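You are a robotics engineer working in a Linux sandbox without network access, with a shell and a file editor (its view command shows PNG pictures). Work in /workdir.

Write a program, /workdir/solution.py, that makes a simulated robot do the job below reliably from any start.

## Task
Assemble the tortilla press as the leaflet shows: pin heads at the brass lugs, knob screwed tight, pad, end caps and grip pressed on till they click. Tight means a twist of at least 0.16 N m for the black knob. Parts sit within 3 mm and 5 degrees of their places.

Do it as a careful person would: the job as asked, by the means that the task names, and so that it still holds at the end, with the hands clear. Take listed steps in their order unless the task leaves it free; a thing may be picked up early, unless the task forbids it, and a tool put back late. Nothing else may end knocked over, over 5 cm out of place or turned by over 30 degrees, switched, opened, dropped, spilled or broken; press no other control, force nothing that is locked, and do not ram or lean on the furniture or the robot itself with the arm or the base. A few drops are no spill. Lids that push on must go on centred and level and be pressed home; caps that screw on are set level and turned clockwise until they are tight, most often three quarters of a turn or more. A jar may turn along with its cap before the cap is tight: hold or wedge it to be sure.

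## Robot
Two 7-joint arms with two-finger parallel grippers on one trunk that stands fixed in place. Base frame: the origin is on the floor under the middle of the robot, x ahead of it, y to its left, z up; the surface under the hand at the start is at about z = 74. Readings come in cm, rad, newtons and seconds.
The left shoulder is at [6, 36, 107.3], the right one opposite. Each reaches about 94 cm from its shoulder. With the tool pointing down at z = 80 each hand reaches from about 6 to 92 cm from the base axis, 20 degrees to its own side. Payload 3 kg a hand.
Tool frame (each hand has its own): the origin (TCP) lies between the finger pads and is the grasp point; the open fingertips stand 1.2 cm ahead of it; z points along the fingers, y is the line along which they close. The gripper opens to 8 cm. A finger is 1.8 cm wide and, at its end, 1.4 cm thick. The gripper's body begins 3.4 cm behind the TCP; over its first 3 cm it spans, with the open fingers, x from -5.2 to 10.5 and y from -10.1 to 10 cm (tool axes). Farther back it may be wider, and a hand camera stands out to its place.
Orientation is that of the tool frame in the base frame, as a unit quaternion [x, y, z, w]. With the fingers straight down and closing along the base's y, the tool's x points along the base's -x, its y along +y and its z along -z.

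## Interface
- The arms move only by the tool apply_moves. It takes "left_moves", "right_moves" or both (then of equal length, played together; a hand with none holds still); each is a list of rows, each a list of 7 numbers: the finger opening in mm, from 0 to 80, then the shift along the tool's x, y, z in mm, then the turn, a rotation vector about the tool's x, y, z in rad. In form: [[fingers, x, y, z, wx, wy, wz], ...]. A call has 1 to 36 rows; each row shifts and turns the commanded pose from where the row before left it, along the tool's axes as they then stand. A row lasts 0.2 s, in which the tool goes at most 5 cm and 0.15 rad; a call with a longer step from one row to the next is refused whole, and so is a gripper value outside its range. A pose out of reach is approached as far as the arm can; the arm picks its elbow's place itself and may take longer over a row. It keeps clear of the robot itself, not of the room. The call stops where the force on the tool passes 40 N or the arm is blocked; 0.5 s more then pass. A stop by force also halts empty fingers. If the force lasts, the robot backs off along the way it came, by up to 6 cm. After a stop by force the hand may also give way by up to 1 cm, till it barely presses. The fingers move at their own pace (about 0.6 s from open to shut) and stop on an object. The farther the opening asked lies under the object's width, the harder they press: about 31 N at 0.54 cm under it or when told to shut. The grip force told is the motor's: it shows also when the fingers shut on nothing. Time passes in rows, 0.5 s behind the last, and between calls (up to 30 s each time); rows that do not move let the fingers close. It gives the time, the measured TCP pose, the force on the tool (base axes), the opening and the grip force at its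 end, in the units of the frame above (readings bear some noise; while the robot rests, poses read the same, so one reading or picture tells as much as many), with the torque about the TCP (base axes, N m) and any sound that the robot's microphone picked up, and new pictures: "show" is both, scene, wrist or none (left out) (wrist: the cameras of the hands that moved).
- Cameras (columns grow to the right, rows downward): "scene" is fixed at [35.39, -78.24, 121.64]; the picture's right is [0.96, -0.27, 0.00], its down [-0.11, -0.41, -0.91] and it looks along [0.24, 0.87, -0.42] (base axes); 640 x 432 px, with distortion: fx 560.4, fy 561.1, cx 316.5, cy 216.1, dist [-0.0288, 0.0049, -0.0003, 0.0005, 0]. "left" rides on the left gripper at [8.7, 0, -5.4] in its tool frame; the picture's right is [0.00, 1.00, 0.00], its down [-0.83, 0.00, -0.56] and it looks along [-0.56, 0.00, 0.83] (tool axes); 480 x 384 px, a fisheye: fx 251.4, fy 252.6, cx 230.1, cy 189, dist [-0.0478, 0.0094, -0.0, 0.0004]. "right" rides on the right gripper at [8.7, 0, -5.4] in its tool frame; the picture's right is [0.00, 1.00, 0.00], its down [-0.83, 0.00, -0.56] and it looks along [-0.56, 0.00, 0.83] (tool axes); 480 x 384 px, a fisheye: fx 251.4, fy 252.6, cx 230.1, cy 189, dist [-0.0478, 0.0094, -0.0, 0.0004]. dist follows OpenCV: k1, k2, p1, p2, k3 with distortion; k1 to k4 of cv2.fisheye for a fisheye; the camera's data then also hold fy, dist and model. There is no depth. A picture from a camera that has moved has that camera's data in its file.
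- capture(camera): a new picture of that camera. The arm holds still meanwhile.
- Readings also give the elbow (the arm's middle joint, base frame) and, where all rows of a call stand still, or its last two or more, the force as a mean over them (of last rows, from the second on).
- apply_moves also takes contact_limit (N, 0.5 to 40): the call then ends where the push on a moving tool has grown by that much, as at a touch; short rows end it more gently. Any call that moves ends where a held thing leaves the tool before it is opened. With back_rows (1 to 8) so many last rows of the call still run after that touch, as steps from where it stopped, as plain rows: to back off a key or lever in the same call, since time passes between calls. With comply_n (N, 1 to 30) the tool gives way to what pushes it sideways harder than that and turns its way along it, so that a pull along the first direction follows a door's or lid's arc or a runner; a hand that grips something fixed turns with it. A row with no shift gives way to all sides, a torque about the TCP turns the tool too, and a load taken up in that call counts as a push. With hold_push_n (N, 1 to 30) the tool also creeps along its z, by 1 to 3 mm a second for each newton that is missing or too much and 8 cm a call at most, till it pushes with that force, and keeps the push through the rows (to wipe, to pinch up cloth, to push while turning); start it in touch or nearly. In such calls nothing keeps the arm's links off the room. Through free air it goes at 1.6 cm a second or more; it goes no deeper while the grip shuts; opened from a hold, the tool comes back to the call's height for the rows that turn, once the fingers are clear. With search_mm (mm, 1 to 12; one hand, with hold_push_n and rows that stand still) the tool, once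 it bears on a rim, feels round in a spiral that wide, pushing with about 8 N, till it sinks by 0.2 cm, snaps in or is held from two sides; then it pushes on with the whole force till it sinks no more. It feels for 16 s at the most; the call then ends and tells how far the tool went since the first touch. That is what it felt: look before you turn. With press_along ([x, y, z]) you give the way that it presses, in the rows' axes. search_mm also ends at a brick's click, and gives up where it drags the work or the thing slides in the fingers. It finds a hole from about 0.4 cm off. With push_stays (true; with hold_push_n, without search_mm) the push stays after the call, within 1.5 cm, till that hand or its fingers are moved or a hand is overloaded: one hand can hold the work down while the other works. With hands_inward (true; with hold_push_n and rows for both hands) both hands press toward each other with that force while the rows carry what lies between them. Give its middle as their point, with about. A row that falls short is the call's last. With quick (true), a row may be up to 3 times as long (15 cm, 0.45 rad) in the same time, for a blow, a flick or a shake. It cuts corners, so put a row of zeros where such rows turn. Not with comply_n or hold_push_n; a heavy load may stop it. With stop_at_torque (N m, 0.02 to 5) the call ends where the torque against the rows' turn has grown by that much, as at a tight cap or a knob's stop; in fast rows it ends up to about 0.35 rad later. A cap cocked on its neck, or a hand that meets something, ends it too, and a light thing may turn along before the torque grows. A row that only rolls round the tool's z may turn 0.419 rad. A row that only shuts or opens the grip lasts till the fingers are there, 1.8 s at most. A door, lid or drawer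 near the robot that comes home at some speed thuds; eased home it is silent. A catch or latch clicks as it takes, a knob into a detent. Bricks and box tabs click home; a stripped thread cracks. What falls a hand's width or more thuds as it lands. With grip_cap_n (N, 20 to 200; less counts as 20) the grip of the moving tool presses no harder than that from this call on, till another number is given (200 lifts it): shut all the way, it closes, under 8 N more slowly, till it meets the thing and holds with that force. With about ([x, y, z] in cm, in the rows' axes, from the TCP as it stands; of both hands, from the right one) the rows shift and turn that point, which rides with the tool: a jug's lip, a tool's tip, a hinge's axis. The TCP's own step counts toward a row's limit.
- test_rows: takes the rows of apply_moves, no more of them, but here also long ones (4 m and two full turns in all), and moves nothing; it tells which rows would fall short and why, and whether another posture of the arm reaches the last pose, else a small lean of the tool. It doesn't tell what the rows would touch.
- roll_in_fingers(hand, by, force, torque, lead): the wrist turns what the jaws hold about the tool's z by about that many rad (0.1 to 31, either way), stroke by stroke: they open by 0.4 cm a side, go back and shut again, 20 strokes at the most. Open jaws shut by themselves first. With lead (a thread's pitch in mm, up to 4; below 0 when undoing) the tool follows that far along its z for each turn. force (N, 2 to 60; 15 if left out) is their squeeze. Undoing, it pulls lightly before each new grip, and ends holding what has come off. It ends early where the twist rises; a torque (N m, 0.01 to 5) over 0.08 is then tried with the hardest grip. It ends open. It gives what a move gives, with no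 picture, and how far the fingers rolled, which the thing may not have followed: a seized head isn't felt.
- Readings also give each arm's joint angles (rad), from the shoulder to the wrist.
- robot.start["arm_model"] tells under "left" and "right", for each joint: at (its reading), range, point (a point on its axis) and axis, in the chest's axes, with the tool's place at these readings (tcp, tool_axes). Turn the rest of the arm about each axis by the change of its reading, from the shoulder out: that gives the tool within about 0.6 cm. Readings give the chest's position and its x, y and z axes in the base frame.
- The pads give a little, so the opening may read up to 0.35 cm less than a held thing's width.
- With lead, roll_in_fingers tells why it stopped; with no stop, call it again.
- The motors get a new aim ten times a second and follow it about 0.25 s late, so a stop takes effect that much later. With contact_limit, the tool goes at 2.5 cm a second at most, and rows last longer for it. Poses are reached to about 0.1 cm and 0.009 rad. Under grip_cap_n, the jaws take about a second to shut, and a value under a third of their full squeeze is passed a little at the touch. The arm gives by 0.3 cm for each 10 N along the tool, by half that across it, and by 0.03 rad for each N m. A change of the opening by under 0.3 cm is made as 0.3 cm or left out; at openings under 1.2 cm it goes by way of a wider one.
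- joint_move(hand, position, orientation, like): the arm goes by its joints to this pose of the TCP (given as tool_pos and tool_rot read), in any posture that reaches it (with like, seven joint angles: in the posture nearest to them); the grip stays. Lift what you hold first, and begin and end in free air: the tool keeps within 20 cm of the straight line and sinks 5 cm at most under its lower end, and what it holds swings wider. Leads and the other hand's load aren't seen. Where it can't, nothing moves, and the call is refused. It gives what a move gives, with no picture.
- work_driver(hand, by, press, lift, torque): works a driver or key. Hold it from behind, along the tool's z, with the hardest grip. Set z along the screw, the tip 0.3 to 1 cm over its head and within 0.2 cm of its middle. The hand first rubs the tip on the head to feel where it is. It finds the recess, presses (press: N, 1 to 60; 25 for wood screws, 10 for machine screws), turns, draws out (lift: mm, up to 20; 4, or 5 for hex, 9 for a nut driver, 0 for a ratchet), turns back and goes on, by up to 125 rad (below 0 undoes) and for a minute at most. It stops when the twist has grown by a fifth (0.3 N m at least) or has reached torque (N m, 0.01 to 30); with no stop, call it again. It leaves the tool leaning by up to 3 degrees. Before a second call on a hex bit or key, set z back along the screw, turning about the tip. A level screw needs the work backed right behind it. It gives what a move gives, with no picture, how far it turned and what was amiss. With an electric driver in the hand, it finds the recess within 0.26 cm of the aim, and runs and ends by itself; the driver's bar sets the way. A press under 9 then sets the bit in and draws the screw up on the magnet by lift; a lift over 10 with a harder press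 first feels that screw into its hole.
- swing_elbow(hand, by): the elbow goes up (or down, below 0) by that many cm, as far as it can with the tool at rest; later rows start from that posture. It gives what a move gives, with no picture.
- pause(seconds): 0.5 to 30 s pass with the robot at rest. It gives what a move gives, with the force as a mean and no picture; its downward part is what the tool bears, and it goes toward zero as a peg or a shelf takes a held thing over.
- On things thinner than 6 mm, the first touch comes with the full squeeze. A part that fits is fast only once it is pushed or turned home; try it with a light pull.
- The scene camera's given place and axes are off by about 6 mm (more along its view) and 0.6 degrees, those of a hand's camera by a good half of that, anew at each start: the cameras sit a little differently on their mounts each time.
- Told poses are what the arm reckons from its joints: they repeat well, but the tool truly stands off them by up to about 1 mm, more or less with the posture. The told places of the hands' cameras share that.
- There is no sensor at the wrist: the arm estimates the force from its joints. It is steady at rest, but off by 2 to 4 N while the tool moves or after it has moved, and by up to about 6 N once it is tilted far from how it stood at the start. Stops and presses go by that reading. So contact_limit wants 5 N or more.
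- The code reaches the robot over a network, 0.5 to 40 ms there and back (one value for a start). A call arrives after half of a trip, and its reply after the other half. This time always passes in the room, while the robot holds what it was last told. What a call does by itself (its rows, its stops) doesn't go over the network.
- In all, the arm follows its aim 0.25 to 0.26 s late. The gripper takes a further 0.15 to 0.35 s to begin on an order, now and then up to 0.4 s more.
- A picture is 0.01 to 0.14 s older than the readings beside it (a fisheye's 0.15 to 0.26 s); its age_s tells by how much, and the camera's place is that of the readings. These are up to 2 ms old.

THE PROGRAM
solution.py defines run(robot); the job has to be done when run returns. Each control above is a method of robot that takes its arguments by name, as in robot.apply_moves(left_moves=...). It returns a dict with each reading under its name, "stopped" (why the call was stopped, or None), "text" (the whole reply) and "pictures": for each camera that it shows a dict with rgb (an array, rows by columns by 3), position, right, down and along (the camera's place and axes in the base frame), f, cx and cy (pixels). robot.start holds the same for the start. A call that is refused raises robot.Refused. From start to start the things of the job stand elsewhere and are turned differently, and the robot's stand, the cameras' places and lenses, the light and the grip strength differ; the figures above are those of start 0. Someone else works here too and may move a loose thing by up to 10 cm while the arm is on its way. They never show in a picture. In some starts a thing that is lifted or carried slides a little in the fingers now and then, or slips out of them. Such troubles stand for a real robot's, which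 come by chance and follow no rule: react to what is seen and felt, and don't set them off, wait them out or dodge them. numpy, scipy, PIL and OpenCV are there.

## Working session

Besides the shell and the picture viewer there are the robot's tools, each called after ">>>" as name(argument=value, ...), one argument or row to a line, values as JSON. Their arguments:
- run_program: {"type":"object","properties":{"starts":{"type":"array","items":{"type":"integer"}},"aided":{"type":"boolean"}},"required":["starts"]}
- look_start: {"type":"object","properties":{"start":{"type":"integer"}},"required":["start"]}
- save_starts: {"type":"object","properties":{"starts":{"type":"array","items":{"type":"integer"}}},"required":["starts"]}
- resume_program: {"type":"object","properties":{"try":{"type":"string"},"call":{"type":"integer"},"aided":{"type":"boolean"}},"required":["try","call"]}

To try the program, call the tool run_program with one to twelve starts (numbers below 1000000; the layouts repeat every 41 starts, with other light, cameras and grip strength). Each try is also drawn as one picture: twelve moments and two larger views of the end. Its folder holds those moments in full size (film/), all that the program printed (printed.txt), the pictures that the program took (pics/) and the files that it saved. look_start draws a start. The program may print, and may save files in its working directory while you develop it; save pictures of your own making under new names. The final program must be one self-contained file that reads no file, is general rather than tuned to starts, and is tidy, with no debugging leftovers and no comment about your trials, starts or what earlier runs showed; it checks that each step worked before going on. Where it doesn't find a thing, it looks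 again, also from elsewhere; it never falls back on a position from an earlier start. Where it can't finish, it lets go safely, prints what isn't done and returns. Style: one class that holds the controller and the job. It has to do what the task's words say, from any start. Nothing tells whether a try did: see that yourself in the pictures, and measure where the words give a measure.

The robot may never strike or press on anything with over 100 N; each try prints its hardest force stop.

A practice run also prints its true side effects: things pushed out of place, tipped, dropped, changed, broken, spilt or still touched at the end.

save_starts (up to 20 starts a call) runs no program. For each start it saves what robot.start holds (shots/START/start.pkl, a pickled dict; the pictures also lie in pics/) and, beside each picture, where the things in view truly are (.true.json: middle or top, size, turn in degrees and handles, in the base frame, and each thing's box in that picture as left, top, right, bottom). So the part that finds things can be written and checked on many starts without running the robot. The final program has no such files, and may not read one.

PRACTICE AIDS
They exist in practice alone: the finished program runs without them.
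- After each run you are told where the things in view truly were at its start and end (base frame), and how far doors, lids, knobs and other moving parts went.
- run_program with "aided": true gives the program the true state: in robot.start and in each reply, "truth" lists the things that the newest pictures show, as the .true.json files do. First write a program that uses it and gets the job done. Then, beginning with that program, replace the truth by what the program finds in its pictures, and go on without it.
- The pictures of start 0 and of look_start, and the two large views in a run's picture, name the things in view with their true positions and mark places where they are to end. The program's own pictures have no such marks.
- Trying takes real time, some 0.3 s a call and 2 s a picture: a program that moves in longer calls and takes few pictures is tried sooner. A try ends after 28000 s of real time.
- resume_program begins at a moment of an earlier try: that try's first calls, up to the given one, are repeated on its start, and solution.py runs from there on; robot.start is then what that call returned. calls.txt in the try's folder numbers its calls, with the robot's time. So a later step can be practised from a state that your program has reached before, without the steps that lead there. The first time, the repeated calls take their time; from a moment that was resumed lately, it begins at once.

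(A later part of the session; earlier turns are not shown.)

>>> run_program(
  starts=[5026,5027,5028,5029,5030,5031,5032,5033,5034,5035,5036,5037],
)

```text
start 5026: the program ran to its end; ended at 1240 s after 574 calls; force stops 0; side effects: none; picture: runs/044_start5026/film.png
truly, at the start (base frame, cm): press base middle [66.4, 12.2, 79.3], turned 40.0 degrees; press lid middle [64.0, 40.9, 76.9], turned 95.0 degrees; press lever middle [61.1, -26.2, 76.2], turned -90.0 degrees; steel pin middle [47.9, -12.0, 77.0], turned -180.0 degrees; steel pin middle [54.4, -12.0, 77.0], turned -180.0 degrees; white pad middle [44.0, 23.4, 76.3], turned -15.0 degrees; black knob middle [42.8, 44.2, 76.8], turned -156.0 degrees; wooden grip middle [67.8, -19.2, 76.7], turned -90.0 degrees; black end cap middle [63.5, -5.8, 76.2], turned 89.0 degrees; black end cap middle [69.5, -11.3, 76.2], turned 89.0 degrees; bamboo prep board middle [60.4, 9.3, 75.5], turned -90.0 degrees
truly, at the end (base frame, cm): press base middle [51.1, 8.0, 79.3], turned -34.0 degrees; press lid middle [50.3, 6.7, 79.3], turned -35.0 degrees; press lever middle [51.1, 8.0, 82.0], turned -34.0 degrees; steel pin middle [45.1, -0.6, 79.1], turned -124.0 degrees; steel pin middle [56.9, 16.6, 81.9], turned -124.0 degrees; white pad middle [50.8, 7.6, 80.2], turned -36.0 degrees; black knob middle [54.2, 3.3, 80.0], turned 148.0 degrees; wooden grip middle [44.5, -1.6, 81.9], turned -34.0 degrees; black end cap middle [42.6, 1.1, 79.1], turned -124.0 degrees; black end cap middle [54.4, 18.3, 81.9], turned 57.0 degrees
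The press is assembled.

start 5027: the program ran to its end; ended at 1293 s after 623 calls; force stops 0; side effects: none; picture: runs/044_start5027/film.png
truly, at the start (base frame, cm): press base middle [66.8, 6.1, 79.3], turned -90.0 degrees; press lid middle [73.7, 32.2, 76.9], turned -63.0 degrees; press lever middle [65.2, -29.4, 76.2], turned -90.0 degrees; steel pin middle [52.2, -15.2, 77.0], turned 180.0 degrees; steel pin middle [58.7, -15.2, 77.0], turned 180.0 degrees; white pad middle [50.7, 26.9, 76.3], turned -77.0 degrees; black knob middle [57.1, 36.6, 76.8], turned -114.0 degrees; wooden grip middle [72.0, -22.5, 76.7], turned -90.0 degrees; black end cap middle [67.7, -9.1, 76.2], turned 89.0 degrees; black end cap middle [73.7, -14.6, 76.2], turned 89.0 degrees; bamboo prep board middle [64.8, 6.1, 75.5], turned -90.0 degrees; short stadium wall middle [82.0, -59.5, 77.7], turned 0.0 degrees; short stadium wall middle [82.0, -63.5, 77.7], turned 0.0 degrees
truly, at the end (base frame, cm): press base middle [57.6, 3.3, 79.3], turned -46.0 degrees; press lid middle [56.5, 2.3, 79.3], turned -46.0 degrees; press lever middle [57.6, 3.4, 82.0], turned -47.0 degrees; steel pin middle [50.0, -3.8, 79.1], turned -136.0 degrees; steel pin middle [65.1, 10.6, 81.9], turned -136.0 degrees; white pad middle [57.2, 3.0, 80.2], turned 134.0 degrees; black knob middle [59.7, -1.8, 80.0], turned -146.0 degrees; wooden grip middle [49.1, -4.6, 81.9], turned -47.0 degrees; black end cap middle [48.0, -1.6, 79.1], turned -137.0 degrees; black end cap middle [63.1, 12.8, 81.9], turned -136.0 degrees
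The press is assembled.

start 5028: the program ran to its end; ended at 1588 s after 806 calls; force stops 0; side effects: none; picture: runs/044_start5028/film.png
truly, at the start (base frame, cm): press base middle [64.5, 1.7, 79.3], turned 87.0 degrees; press lid middle [68.1, 28.0, 76.9], turned -79.0 degrees; press lever middle [62.1, -31.0, 76.2], turned -91.0 degrees; steel pin middle [49.3, -16.5, 77.0], turned 179.0 degrees; steel pin middle [55.8, -16.7, 77.0], turned 179.0 degrees; white pad middle [48.1, 16.9, 76.3], turned -81.0 degrees; black knob middle [54.2, 42.4, 76.8], turned -102.0 degrees; wooden grip middle [69.0, -24.2, 76.7], turned -91.0 degrees; black end cap middle [65.0, -10.7, 76.2], turned 88.0 degrees; black end cap middle [70.9, -16.3, 76.2], turned 88.0 degrees; bamboo prep board middle [62.3, 4.5, 75.5], turned -91.0 degrees
truly, at the end (base frame, cm): press base middle [56.0, 5.0, 79.3], turned 132.0 degrees; press lid middle [57.3, 6.1, 79.3], turned 132.0 degrees; press lever middle [56.0, 5.0, 82.0], turned 132.0 degrees; steel pin middle [63.9, 11.9, 79.1], turned 42.0 degrees; steel pin middle [48.3, -2.1, 81.9], turned 42.0 degrees; white pad middle [56.5, 5.4, 80.2], turned -48.0 degrees; black knob middle [54.2, 10.3, 80.0], turned -169.0 degrees; wooden grip middle [64.7, 12.8, 81.9], turned 132.0 degrees; black end cap middle [50.3, -4.3, 81.9], turned -135.0 degrees; black end cap middle [65.9, 9.7, 79.1], turned 42.0 degrees
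The press is assembled.

start 5029: the program ran to its end; ended at 1065 s after 514 calls; force stops 0; side effects: none; picture: runs/044_start5029/film.png
truly, at the start (base frame, cm): press base middle [62.5, -3.0, 79.3], turned -90.0 degrees; press lid middle [65.2, 29.0, 76.9], turned -167.0 degrees; press lever middle [61.0, -38.5, 76.2], turned -90.0 degrees; steel pin middle [47.9, -24.2, 77.0], turned -180.0 degrees; steel pin middle [54.4, -24.2, 77.0], turned -180.0 degrees; white pad middle [46.6, 17.8, 76.3], turned 168.0 degrees; black knob middle [46.3, 36.6, 76.8], turned 55.0 degrees; wooden grip middle [67.8, -31.5, 76.7], turned -90.0 degrees; black end cap middle [63.5, -18.1, 76.2], turned 89.0 degrees; black end cap middle [69.5, -23.6, 76.2], turned 89.0 degrees; bamboo prep board middle [60.5, -3.0, 75.5], turned -90.0 degrees; short stadium wall middle [77.0, -69.5, 77.7], turned 0.0 degrees
truly, at the end (base frame, cm): press base middle [59.5, -5.5, 79.3], turned -59.0 degrees; press lid middle [58.3, -6.3, 79.3], turned -59.0 degrees; press lever middle [59.5, -5.5, 82.0], turned -59.0 degrees; steel pin middle [50.6, -10.8, 79.1], turned -149.0 degrees; steel pin middle [68.4, -0.1, 81.9], turned -149.0 degrees; white pad middle [59.1, -5.8, 80.2], turned 121.0 degrees; black knob middle [60.5, -11.0, 80.0], turned -9.0 degrees; wooden grip middle [49.6, -11.6, 81.9], turned -59.0 degrees; black end cap middle [49.0, -8.2, 79.1], turned -149.0 degrees; black end cap middle [66.9, 2.5, 81.9], turned 34.0 degrees
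The press is assembled.

start 5030: the program ran to its end; ended at 1437 s after 672 calls; force stops 0; side effects: none; picture: runs/044_start5030/film.png
truly, at the start (base frame, cm): press base middle [63.8, 0.4, 79.3], turned -92.0 degrees; press lid middle [67.7, 26.8, 76.9], turned -120.0 degrees; press lever middle [61.0, -35.0, 76.2], turned -92.0 degrees; steel pin middle [48.5, -20.3, 77.0], turned 178.0 degrees; steel pin middle [55.0, -20.5, 77.0], turned 178.0 degrees; white pad middle [48.5, 8.3, 76.3], turned 24.0 degrees; black knob middle [46.7, 38.5, 76.8], turned 121.0 degrees; wooden grip middle [68.0, -28.3, 76.7], turned -92.0 degrees; black end cap middle [64.3, -14.7, 76.2], turned 87.0 degrees; black end cap middle [70.0, -20.4, 76.2], turned 87.0 degrees; bamboo prep board middle [61.8, 0.5, 75.5], turned -92.0 degrees; short stadium wall middle [77.0, -59.5, 77.7], turned 0.0 degrees; leaflet middle [94.1, 15.9, 87.3], turned -93.0 degrees
truly, at the end (base frame, cm): press base middle [57.4, -1.0, 79.3], turned -65.0 degrees; press lid middle [56.1, -1.7, 79.3], turned -66.0 degrees; press lever middle [57.4, -1.0, 82.0], turned -65.0 degrees; steel pin middle [47.9, -5.3, 79.1], turned -156.0 degrees; steel pin middle [66.9, 3.4, 81.9], turned -155.0 degrees; white pad middle [57.0, -1.3, 80.2], turned -65.0 degrees; black knob middle [57.8, -6.6, 80.0], turned 87.0 degrees; wooden grip middle [46.8, -5.9, 81.9], turned -65.0 degrees; black end cap middle [46.6, -2.6, 79.1], turned -156.0 degrees; black end cap middle [65.6, 6.1, 81.9], turned -157.0 degrees
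The press is assembled.

start 5031: the program ran to its end; ended at 1245 s after 591 calls; force stops 0; side effects: none; picture: runs/044_start5031/film.png
truly, at the start (base frame, cm): press base middle [55.5, -0.1, 79.3], turned 102.0 degrees; press lid middle [67.5, 24.6, 76.9], turned 60.0 degrees; press lever middle [60.9, -34.8, 76.2], turned -90.0 degrees; steel pin middle [47.7, -20.7, 77.0], turned -180.0 degrees; steel pin middle [54.2, -20.6, 77.0], turned -180.0 degrees; white pad middle [43.5, 17.1, 76.3], turned 116.0 degrees; black knob middle [42.8, 41.4, 76.8], turned 104.0 degrees; wooden grip middle [67.6, -27.8, 76.7], turned -90.0 degrees; black end cap middle [63.3, -14.4, 76.2], turned 91.0 degrees; black end cap middle [69.3, -19.9, 76.2], turned 91.0 degrees; bamboo prep board middle [60.2, 0.7, 75.5], turned -90.0 degrees
truly, at the end (base frame, cm): press base middle [52.1, -5.4, 79.3], turned 135.0 degrees; press lid middle [53.3, -4.3, 79.3], turned 135.0 degrees; press lever middle [52.1, -5.5, 81.9], turned 135.0 degrees; steel pin middle [59.6, 1.9, 79.1], turned 45.0 degrees; steel pin middle [44.8, -12.9, 81.9], turned 45.0 degrees; white pad middle [52.6, -5.0, 80.2], turned 135.0 degrees; black knob middle [49.9, -0.2, 80.0], turned 69.0 degrees; wooden grip middle [60.4, 2.8, 81.9], turned 135.0 degrees; black end cap middle [61.7, -0.2, 79.1], turned 45.0 degrees; black end cap middle [46.9, -15.0, 81.9], turned 45.0 degrees
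The press is assembled.

start 5032: the program ran to its end; ended at 1191 s after 556 calls; force stops 0; side effects: none; picture: runs/044_start5032/film.png
truly, at the start (base frame, cm): press base middle [52.7, 6.7, 79.3], turned 94.0 degrees; press lid middle [63.4, 36.9, 76.9], turned -13.0 degrees; press lever middle [57.4, -29.6, 76.2], turned -89.0 degrees; steel pin middle [44.1, -15.7, 77.0], turned -179.0 degrees; steel pin middle [50.6, -15.5, 77.0], turned -179.0 degrees; white pad middle [40.8, 19.6, 76.3], turned 118.0 degrees; black knob middle [41.8, 44.5, 76.8], turned 99.0 degrees; wooden grip middle [64.1, -22.5, 76.7], turned -89.0 degrees; black end cap middle [59.5, -9.2, 76.2], turned 91.0 degrees; black end cap middle [65.6, -14.6, 76.2], turned 91.0 degrees; bamboo prep board middle [56.2, 5.8, 75.5], turned -89.0 degrees
truly, at the end (base frame, cm): press base middle [52.7, 0.9, 79.3], turned 139.0 degrees; press lid middle [53.8, 2.2, 79.3], turned 139.0 degrees; press lever middle [52.7, 0.9, 82.0], turned 139.0 degrees; steel pin middle [45.9, -7.0, 81.9], turned 49.0 degrees; steel pin middle [59.7, 8.7, 79.1], turned 49.0 degrees; white pad middle [53.1, 1.4, 80.2], turned 140.0 degrees; black knob middle [50.2, 5.9, 80.0], turned 56.0 degrees; wooden grip middle [60.4, 9.7, 81.9], turned 139.0 degrees; black end cap middle [61.9, 6.8, 79.1], turned 49.0 degrees; black end cap middle [48.2, -9.0, 81.9], turned -130.0 degrees
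The press is assembled.

start 5033: the program ran to its end; ended at 1253 s after 616 calls; force stops 0; side effects: none; picture: runs/044_start5033/film.png
truly, at the start (base frame, cm): press base middle [67.7, -5.6, 79.3], turned -90.0 degrees; press lid middle [69.8, 17.3, 76.9], turned -19.0 degrees; press lever middle [66.2, -41.1, 76.2], turned -90.0 degrees; steel pin middle [53.2, -26.9, 77.0], turned -180.0 degrees; steel pin middle [59.7, -26.9, 77.0], turned -180.0 degrees; white pad middle [50.3, 12.9, 76.3], turned -90.0 degrees; black knob middle [54.7, 30.6, 76.8], turned -164.0 degrees; wooden grip middle [73.0, -34.1, 76.7], turned -90.0 degrees; black end cap middle [68.7, -20.7, 76.2], turned 89.0 degrees; black end cap middle [74.7, -26.2, 76.2], turned 89.0 degrees; bamboo prep board middle [65.7, -5.6, 75.5], turned -90.0 degrees
truly, at the end (base frame, cm): press base middle [61.9, -8.0, 79.3], turned -76.0 degrees; press lid middle [60.4, -8.3, 79.3], turned -76.0 degrees; press lever middle [61.9, -7.9, 82.0], turned -76.0 degrees; steel pin middle [51.7, -10.5, 79.1], turned -166.0 degrees; steel pin middle [72.0, -5.3, 81.9], turned -166.0 degrees; white pad middle [61.4, -8.1, 80.2], turned 104.0 degrees; black knob middle [61.2, -13.5, 80.0], turned -89.0 degrees; wooden grip middle [50.5, -10.7, 81.9], turned -76.0 degrees; black end cap middle [51.0, -7.5, 79.1], turned -166.0 degrees; black end cap middle [71.2, -2.4, 81.9], turned -171.0 degrees
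The press is assembled.

start 5034: the program ran to its end; ended at 4063 s after 1809 calls; force stops 0; side effects: none; picture: runs/044_start5034/film.png
truly, at the start (base frame, cm): press base middle [59.4, -4.7, 79.3], turned 86.0 degrees; press lid middle [52.5, 28.7, 76.9], turned -23.0 degrees; press lever middle [51.0, -38.5, 76.2], turned -90.0 degrees; steel pin middle [37.9, -24.3, 77.0], turned -180.0 degrees; steel pin middle [44.4, -24.3, 77.0], turned -180.0 degrees; white pad middle [35.6, 6.8, 76.3], turned -23.0 degrees; black knob middle [34.8, 33.6, 76.8], turned -171.0 degrees; wooden grip middle [57.7, -31.5, 76.7], turned -90.0 degrees; black end cap middle [53.5, -18.1, 76.2], turned 89.0 degrees; black end cap middle [59.5, -23.6, 76.2], turned 89.0 degrees; leaflet middle [83.9, 0.4, 87.3], turned -89.0 degrees; bamboo prep board middle [50.5, -3.0, 75.5], turned -90.0 degrees
truly, at the end (base frame, cm): press base middle [52.4, 1.3, 79.3], turned 147.0 degrees; press lid middle [53.2, 2.7, 79.3], turned 147.0 degrees; press lever middle [55.9, 6.7, 81.5], turned 147.0 degrees; steel pin middle [58.1, 10.1, 79.1], turned 57.0 degrees; steel pin middle [44.4, -24.3, 77.0], turned -180.0 degrees; white pad middle [52.7, 1.8, 80.2], turned -33.0 degrees; black knob middle [49.1, 5.9, 80.0], turned 34.0 degrees; wooden grip middle [57.7, -31.5, 76.7], turned -90.0 degrees; black end cap middle [60.6, 8.5, 79.1], turned 57.0 degrees; black end cap middle [59.5, -23.6, 76.2], turned 90.0 degrees
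Stopped, as the lever had to be searched for. Not done: lever, pin, cap, grip.

start 5035: the program ran to its end; ended at 1300 s after 608 calls; force stops 0; side effects: none; picture: runs/044_start5035/film.png
truly, at the start (base frame, cm): press base middle [73.2, -1.0, 79.3], turned 160.0 degrees; press lid middle [75.8, 26.5, 76.9], turned 169.0 degrees; press lever middle [65.9, -40.1, 76.2], turned -92.0 degrees; steel pin middle [53.3, -25.3, 77.0], turned 178.0 degrees; steel pin middle [59.8, -25.6, 77.0], turned 178.0 degrees; white pad middle [52.5, 14.8, 76.3], turned -86.0 degrees; black knob middle [56.4, 41.7, 75.6], turned 178.0 degrees; wooden grip middle [72.9, -33.3, 76.7], turned -92.0 degrees; black end cap middle [69.1, -19.8, 76.2], turned 87.0 degrees; black end cap middle [74.9, -25.5, 76.2], turned 87.0 degrees; bamboo prep board middle [66.7, -4.6, 75.5], turned -92.0 degrees
truly, at the end (base frame, cm): press base middle [60.3, -4.4, 79.3], turned -126.0 degrees; press lid middle [59.0, -3.5, 79.3], turned -126.0 degrees; press lever middle [60.3, -4.4, 82.0], turned -126.0 degrees; steel pin middle [51.8, 1.7, 79.1], turned 144.0 degrees; steel pin middle [68.8, -10.4, 81.9], turned 144.0 degrees; white pad middle [59.8, -4.1, 80.2], turned -125.0 degrees; black knob middle [55.6, -7.4, 80.0], turned 36.0 degrees; wooden grip middle [50.8, 2.4, 81.9], turned -126.0 degrees; black end cap middle [53.6, 4.2, 79.1], turned -36.0 degrees; black end cap middle [70.6, -8.0, 81.9], turned 140.0 degrees
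The press is assembled.

start 5036: the program ran to its end; ended at 1219 s after 592 calls; force stops 0; side effects: none; picture: runs/044_start5036/film.png
truly, at the start (base frame, cm): press base middle [54.1, 10.7, 79.3], turned -77.0 degrees; press lid middle [57.0, 40.5, 76.9], turned -86.0 degrees; press lever middle [57.3, -23.9, 76.2], turned -91.0 degrees; steel pin middle [44.4, -9.5, 77.0], turned 179.0 degrees; steel pin middle [50.9, -9.6, 77.0], turned 179.0 degrees; white pad middle [40.8, 25.2, 76.3], turned 54.0 degrees; black knob middle [41.2, 36.7, 76.8], turned -171.0 degrees; wooden grip middle [64.1, -17.0, 76.7], turned -91.0 degrees; black end cap middle [60.1, -3.5, 76.2], turned 90.0 degrees; black end cap middle [66.0, -9.1, 76.2], turned 90.0 degrees; bamboo prep board middle [57.3, 11.6, 75.5], turned -91.0 degrees
truly, at the end (base frame, cm): press base middle [49.0, 13.4, 79.3], turned -48.0 degrees; press lid middle [47.8, 12.3, 79.3], turned -48.0 degrees; press lever middle [49.0, 13.4, 82.0], turned -48.0 degrees; steel pin middle [41.2, 6.4, 79.1], turned -138.0 degrees; steel pin middle [56.7, 20.5, 81.9], turned -138.0 degrees; white pad middle [48.5, 13.0, 80.2], turned -48.0 degrees; black knob middle [50.9, 8.1, 80.0], turned -109.0 degrees; wooden grip middle [40.4, 5.6, 81.9], turned -48.0 degrees; black end cap middle [39.2, 8.6, 79.1], turned -138.0 degrees; black end cap middle [54.7, 22.7, 81.9], turned 50.0 degrees; bamboo prep board middle [57.2, 11.5, 75.5], turned -91.0 degrees
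The press is assembled.

start 5037: the program ran to its end; ended at 1378 s after 661 calls; force stops 0; side effects: none; picture: runs/044_start5037/film.png
truly, at the start (base frame, cm): press base middle [69.1, -8.7, 79.3], turned -89.0 degrees; press lid middle [72.9, 15.0, 76.9], turned -171.0 degrees; press lever middle [68.4, -44.2, 76.2], turned -89.0 degrees; steel pin middle [55.0, -30.3, 77.0], turned -179.0 degrees; steel pin middle [61.5, -30.1, 77.0], turned -179.0 degrees; white pad middle [49.9, 10.6, 76.3], turned -25.0 degrees; black knob middle [53.7, 36.3, 75.5], turned -161.0 degrees; wooden grip middle [75.0, -37.0, 76.7], turned -89.0 degrees; black end cap middle [70.5, -23.7, 76.2], turned 91.0 degrees; black end cap middle [76.6, -29.1, 76.2], turned 91.0 degrees; bamboo prep board middle [67.1, -8.7, 75.5], turned -89.0 degrees
truly, at the end (base frame, cm): press base middle [61.1, -10.6, 79.3], turned -59.0 degrees; press lid middle [59.7, -11.5, 79.3], turned -59.0 degrees; press lever middle [61.1, -10.7, 82.0], turned -58.0 degrees; steel pin middle [52.1, -16.0, 79.1], turned -149.0 degrees; steel pin middle [70.0, -5.1, 81.9], turned -149.0 degrees; white pad middle [60.6, -11.0, 80.2], turned -58.0 degrees; black knob middle [62.0, -16.2, 80.0], turned 164.0 degrees; wooden grip middle [51.2, -16.8, 81.9], turned -58.0 degrees; black end cap middle [50.6, -13.4, 79.1], turned -149.0 degrees; black end cap middle [68.5, -2.6, 81.9], turned -149.0 degrees
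The press is assembled.
```

```bash
cd /workdir && ls runs/044_start5034 && ls runs/044_start5034/pics | wc -l && wc -l runs/044_start5034/calls.txt && sed -n 1,5p runs/044_start5034/calls.txt | cut -c1-300; cat runs/044_start5034/printed.txt
```

```text
calls.txt
film
film.png
pics
printed.txt
solution.py
656
1809 runs/044_start5034/calls.txt
1 2.7 s apply_moves
2 4.5 s joint_move
3 5.2 s apply_moves
4 5.9 s apply_moves
5 7.8 s joint_move
Stopped, as the lever had to be searched for. Not done: lever, pin, cap, grip.
```

View /workdir/runs/044_start5034/film.png

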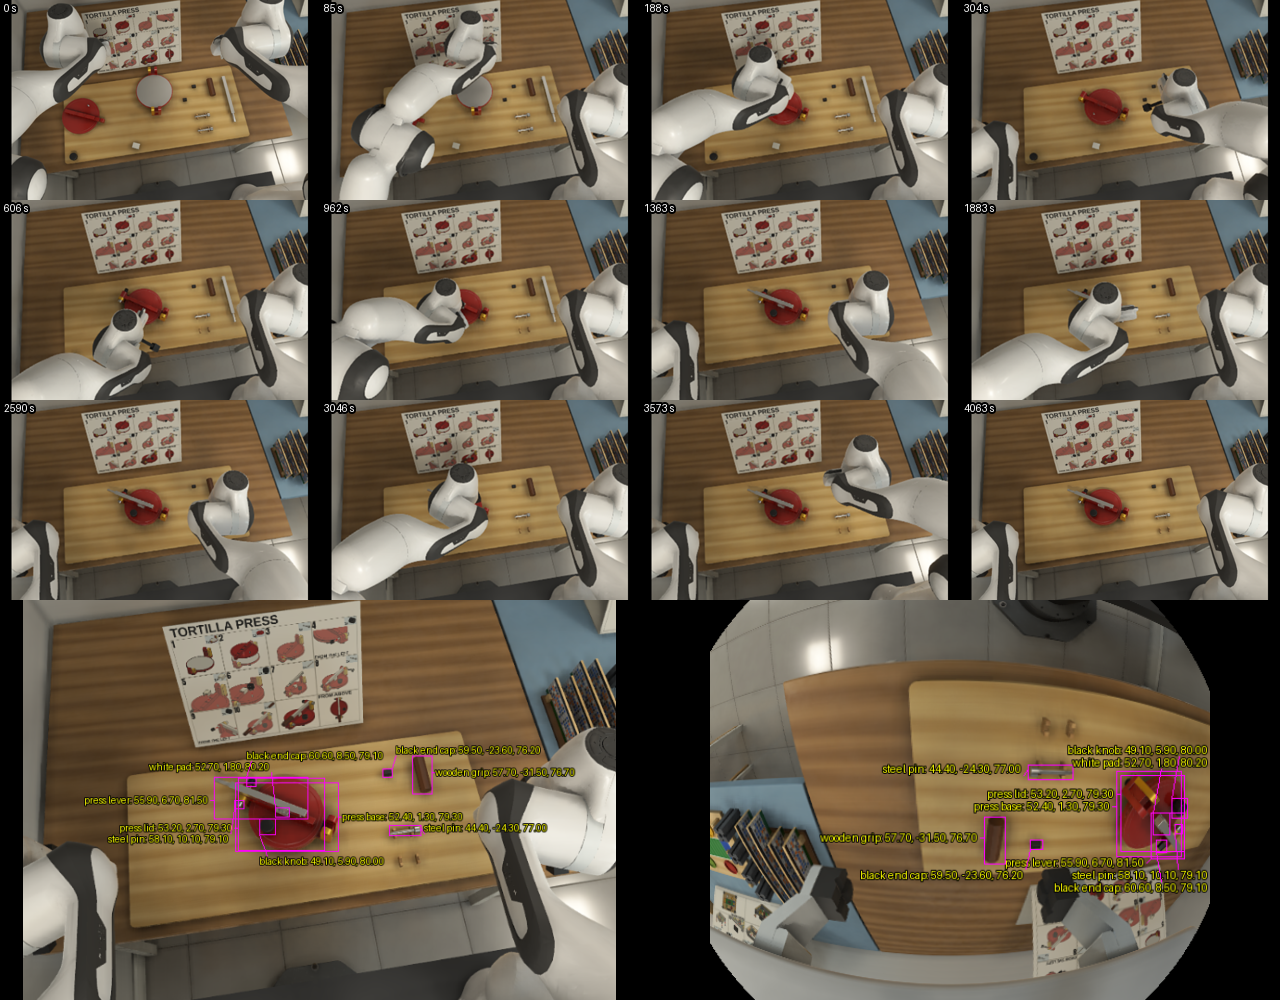

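```bash
cd /workdir && sed -n 262,475p src/d_job.py
```

```text
        self.mount[hand] = SimpleNamespace(pose=correction @ mount, share=1.0)

    # ------------------------------------------------------------ the press so far

    def press_kind(self):
        """The base with all that is fitted to it, as one kind of part."""
        parts = [(KINDS["base"], UPRIGHT)] + [(part.kind, part.step.seat) for part in self.fitted]
        solids = [carry(place, solid) for of, place in parts for solid in of.shape.solids]
        posts = np.vstack([posts_at(of.posts, place) for of, place in parts])
        return kind(make_shape(solids, KINDS["base"].shape.rings), RED if self.fitted else STEEL, (16, 16), posts,
                    [(0, 0, 0)])

    def seat(self, step):
        """Where a step's part belongs in the base's frame, given how its host now lies."""
        host = next((part for part in self.fitted if part.name == step.host), None)
        return host.place @ inv(host.step.seat) @ step.seat if host else step.seat

    def misfit(self, part):
        """A fitted part's shift and turn from its seat, in its own axes."""
        return untwist(inv(self.seat(part.step)) @ part.place)

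    def track_press(self, views, *names):
        """Refits the base by its lugs, and then the named ones of the parts that have some play."""
        press, whole = self.press, self.press.kind.shape
        others = [(DISC, press.pose)] + [(part.kind.shape, press.pose @ part.place) for part in self.fitted]
        rivals = [hunt(views, whole, press.pose, self.bodies(press)), hunt(views, LUGS, press.pose, others)]
        fit = refit(views, LUGS, press.pose, rivals, STANDING, others=others)
        if fit.share > SEEN:
            press.pose = fit.pose
        elif judge(views, whole, press.pose).share < 0.5:
            raise RuntimeError("the press isn't where it was")
        for part in self.fitted:
            if part.name in names:
                self.measure(part, views)

    def measure(self, part, views):
        """Refits a fitted part, which may have swung about its hinge or stand off its seat. Tells whether it shows."""
        seat, shape, hinge = self.press.pose @ self.seat(part.step), part.kind.shape, self.press.pose @ part.step.joint
        others = [(KINDS["base"].shape, self.press.pose)] + [
            (other.kind.shape, self.press.pose @ other.place) for other in self.fitted if other is not part]
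        if part.name in PLAY:
            swung = [hinge @ turn(Z, yaw) @ inv(hinge) @ seat for yaw in np.arange(-4, 4.1, 0.5)]
            rivals = search(views, shape, swung, lattice(2.0, 0.1, seat[:3, [X]].T), others)
            fit = refit(views, shape, seat, rivals[:1], SWINGING, hinge, others, margin=0.97)
        else:
            pose, way = self.press.pose @ part.place, part.step.way
            drawn = [seat @ shift(*-way * back) for back in np.arange(0.15 if part.name == "pin" else -0.5, 2.2, 0.5)]
            moves = lattice(0.25, 0.05, (seat[:3, :3] * (0.55 + 0.45 * np.abs(way))).T)
            rivals = search(views, shape, drawn, moves, others)
            fit = refit(views, shape, pose, rivals[:3], [*0.06 + 0.17 * np.abs(way), 1, 1, 1], pose, others)
        if fit.share > SHOWING:
            self.move_fitted(part, inv(self.press.pose) @ fit.pose)
        return fit.share > SHOWING

    def move_fitted(self, part, place):
        """Notes a new place of a fitted part, which takes along what sits on it."""
        moved = place @ inv(part.place)
        for other in self.fitted:
            if other is part or other.step.host == part.name:
                other.place = moved @ other.place

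    def inspect(self, part):
        """Looks at the press from both sides and refits it. Tells whether a fitted part shows on it."""
        views = self.look_around(self.press.pose @ shift(part.step.joint[X, 3] / 2) @ turn(Z, 90), 16)
        self.track_press(views, *PLAY.keys() - {part.name})
        return self.measure(part, views)

    # ------------------------------------------------------------ handling

    def close_on(self, hand, tool, width):
        """Comes down from over a grasp and shuts the fingers on something so wide."""
        self.home_in(hand, tool @ shift(z=-3))
        if self.drive(hand, [tool], 0.4, contact_limit=9) and norm((self.tool(hand) - tool)[:3, 3]) > 0.4:
            raise RuntimeError("the fingers met something on the way down")
        if abs(self.set_fingers(hand, 0) - width) > 0.27:
            raise RuntimeError("the fingers didn't close on the part")

    def grasp(self, hand, part, grasp, width):
        """Takes hold of a part after a last look at it. Gives its pose in the tool's frame."""
        self.fingers[hand] = min(width + GAPE, 8.0)
        self.travel(hand, part.pose @ grasp @ shift(z=-7.5))
        self.track(part, [self.look(hand)])
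        self.close_on(hand, part.pose @ grasp, width)
        slack = untwist(inv(self.tool(hand)) @ part.pose @ grasp) * [1, 0, 1, 0, 1, 0]
        return twist(slack) @ inv(grasp)

    def pick(self, hand, part, kind, index):
        hold = self.grasp(hand, part, kind.grasps[index], kind.width)
        self.held = SimpleNamespace(part=part, hand=hand, hold=hold, sure=True)
        self.loose = [other for other in self.loose if other is not part]
        self.rise(hand)

    def lose_hold(self):
        """Notes that the held part is loose again, about where the hand is."""
        if self.held:
            self.held.part.pose = self.tool(self.held.hand) @ self.held.hold
            self.loose.insert(0, self.held.part)
            self.held = None

    def let_go(self, hand, gap=0.9):
        """Opens the fingers and lifts them clear; if they still cling to something, it wriggles them free."""
        if self.holds(hand):
            self.lose_hold()
        low = self.aim[hand]
        for _ in range(3):
            self.set_fingers(hand, self.opening(hand) + gap)
            if not self.drive(hand, [low @ shift(z=-3.5)], 0.4, contact_limit=7):
                return
            self.drive(hand, [low, low @ turn(Z, 4), low @ turn(Z, -4), low], 0.4)
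        raise RuntimeError("the fingers cling to a part")

    def put_down(self, pose):
        """Sets the held part down on the board, turned as in pose."""
        hand, held = self.held.hand, self.held
        pose = shift(z=BOARD - carry(pose, held.part.kind.shape.corners)[:, Z].min()) @ pose
        self.travel(hand, shift(z=3) @ pose @ inv(held.hold))
        self.look(hand)
        self.drive(hand, [shift(z=-0.3) @ pose @ inv(held.hold)], 0.2, contact_limit=6)
        self.let_go(hand)

    def free_places(self, part):
        """Poses of a part all over the board, and the effort that crowding and distance add to each."""
        lying = shift(z=-carry(rest_of(part), part.kind.shape.corners)[:, Z].min()) @ rest_of(part)
        frames = np.array([self.board @ shift(u, v) for u in range(-14, 13, 2) for v in range(-34, 35, 2)])
        frames = (frames[:, None] @ np.array([turn(Z, yaw) for yaw in range(0, 360, 20)])).reshape(-1, 4, 4)
        own = posts_at(part.kind.posts, lying)
        room = elbow_room(own, frames, self.posts(part))
        edge = (inset(self.board, carry(frames, own[:, :3] * [0.25, 0.25, 0])) - own[:, 2]).min(-1)
        efforts = price((4 - room) / 2.5, (4 - edge) / 3.5) + norm(frames[:, :2, 3] - part.pose[:2, 3], axis=1) / 100
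        return (frames @ lying)[efforts < TOO_HARD], efforts[efforts < TOO_HARD]

    def move_aside(self, part, sequel):
        """Carries a part to the free place from which the sequel, a function of its pose, is easiest."""
        (places, efforts), posts = self.free_places(part), self.posts(part)
        ways = sorted(handles(part), key=lambda way: way.extra + taking(way, part.pose, self.board, posts).min())[:6]
        totals = np.array([way.extra + sum(taking(way, poses, self.board, posts) for poses in (part.pose, places))
                           for way in ways]) + (efforts + sequel(places))[:, None, None]
        if not totals.size or totals.min() > TOO_HARD:
            self.place_base()
            raise RuntimeError(f"no hand can take the {part.name} where it lies")
        way, place, which, index = np.unravel_index(totals.argmin(), totals.shape)
        self.pick(list(SIDE)[which], part, ways[way], index)
        self.put_down(places[place])

    def set_aside(self):
        """Puts the held part down on a free place."""
        held = self.held
        places, efforts = self.free_places(held.part)
        tools = places @ inv(held.hold)
        efforts += effort(held.hand, tools, self.board) + crowding(tools, 5.0, self.posts())
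        self.put_down(places[efforts.argmin()])

    def tip_over(self, part):
        """Gives a part that lies wrong a quarter turn: the hand takes it leaning one way and sets it down leaning
        the other. It first brings it to a place where the arm can lean so without turning its forearm."""
        hub, width, _ = pinches(part)[0]
        leaning = SimpleNamespace(grasps=hub @ shift(z=0.2) @ np.array([turn(Y, 45), turn(Y, -27)]) @ DOWN, width=width)

        def tipping(poses):
            skew = np.stack([heading(poses @ hub) - bearing(hand, poses @ hub @ DOWN) for hand in SIDE], -1)
            twisted = price(np.abs(np.sin(np.radians(skew))) / 0.5)
            return taking(leaning, poses, self.board, self.posts(part)).sum(-1) + twisted
        if not lies_flat(part, self.board) or tipping(part.pose).min() > TOO_HARD:
            self.move_aside(part, lambda poses: tipping(poses).min(-1) * 3)
        else:
            self.pick(list(SIDE)[tipping(part.pose).argmin()], part, leaning, 0)
            self.put_down(part.pose @ leaning.grasps[1] @ inv(leaning.grasps[0]))

    def roll_over(self, lever):
        """Rolls the lever onto its next face by twisting its round end, which has to jut over the board's edge."""
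        hub = shift(-9.4) @ turn(X, -90 * np.sign(lever.pose[Z, Y]))
        ends = np.array([turn(X, -24), shift(z=0.33) @ turn(X, 31)])
        twisting = SimpleNamespace(grasps=hub @ ends @ shift(z=0.3) @ DOWN, width=1.1)

        def rolling(poses):
            return taking(twisting, poses, self.board, self.posts(lever)).sum(-1)
        if not lies_flat(lever, self.board) or rolling(lever.pose).min() > TOO_HARD:
            self.move_aside(lever, lambda poses: rolling(poses @ shift(0.8)).min(-1))
        else:
            hand = list(SIDE)[rolling(lever.pose).argmin()]
            self.grasp(hand, lever, twisting.grasps[0], twisting.width)
            self.drive(hand, [lever.pose @ twisting.grasps[1]], contact_limit=15)
            self.let_go(hand, 1.9)

    def take(self, step):
        """Ends holding a step's part in a way that lets the hand fit it."""
        kind = step.kind
        if step.name in PLAY.keys() - self.fallen or seating(step, self.press.pose, self.board).min() > TOO_HARD:
            self.place_base()
        seat = seating(step, self.press.pose, self.board)

        def direct(poses):
            return pairing(kind, taking(kind, poses, self.board, self.posts(part)), seat - seat.min())
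        for _ in range(7):
            if all(part.name != step.name for part in self.loose):
                self.survey()
            part = next((part for part in self.loose if part.name == step.name), None)
            if part is None:
                raise RuntimeError(f"the {step.name} is nowhere to be seen")
            self.locate(part)
            if not right_side_up(part):
                (self.roll_over if part.name == "lever" else self.tip_over)(part)
            elif direct(part.pose).min() > TOO_HARD:
                self.move_aside(part, lambda poses: direct(poses).min((-1, -2)))
            else:
                which, index = np.unravel_index(direct(part.pose).argmin(), seat.shape)
                self.pick(list(SIDE)[which], part, kind, index)
                if kind.even:
                    self.held.hold = self.held.hold @ kind.grasps[index] @ inv(kind.grasps[seat[which].argmin()])
                return
        raise RuntimeError(f"the {step.name} can't be brought into a fit position")

    def place_base(self):
        """Drags the base to where both arms can reach all of its joints."""
```

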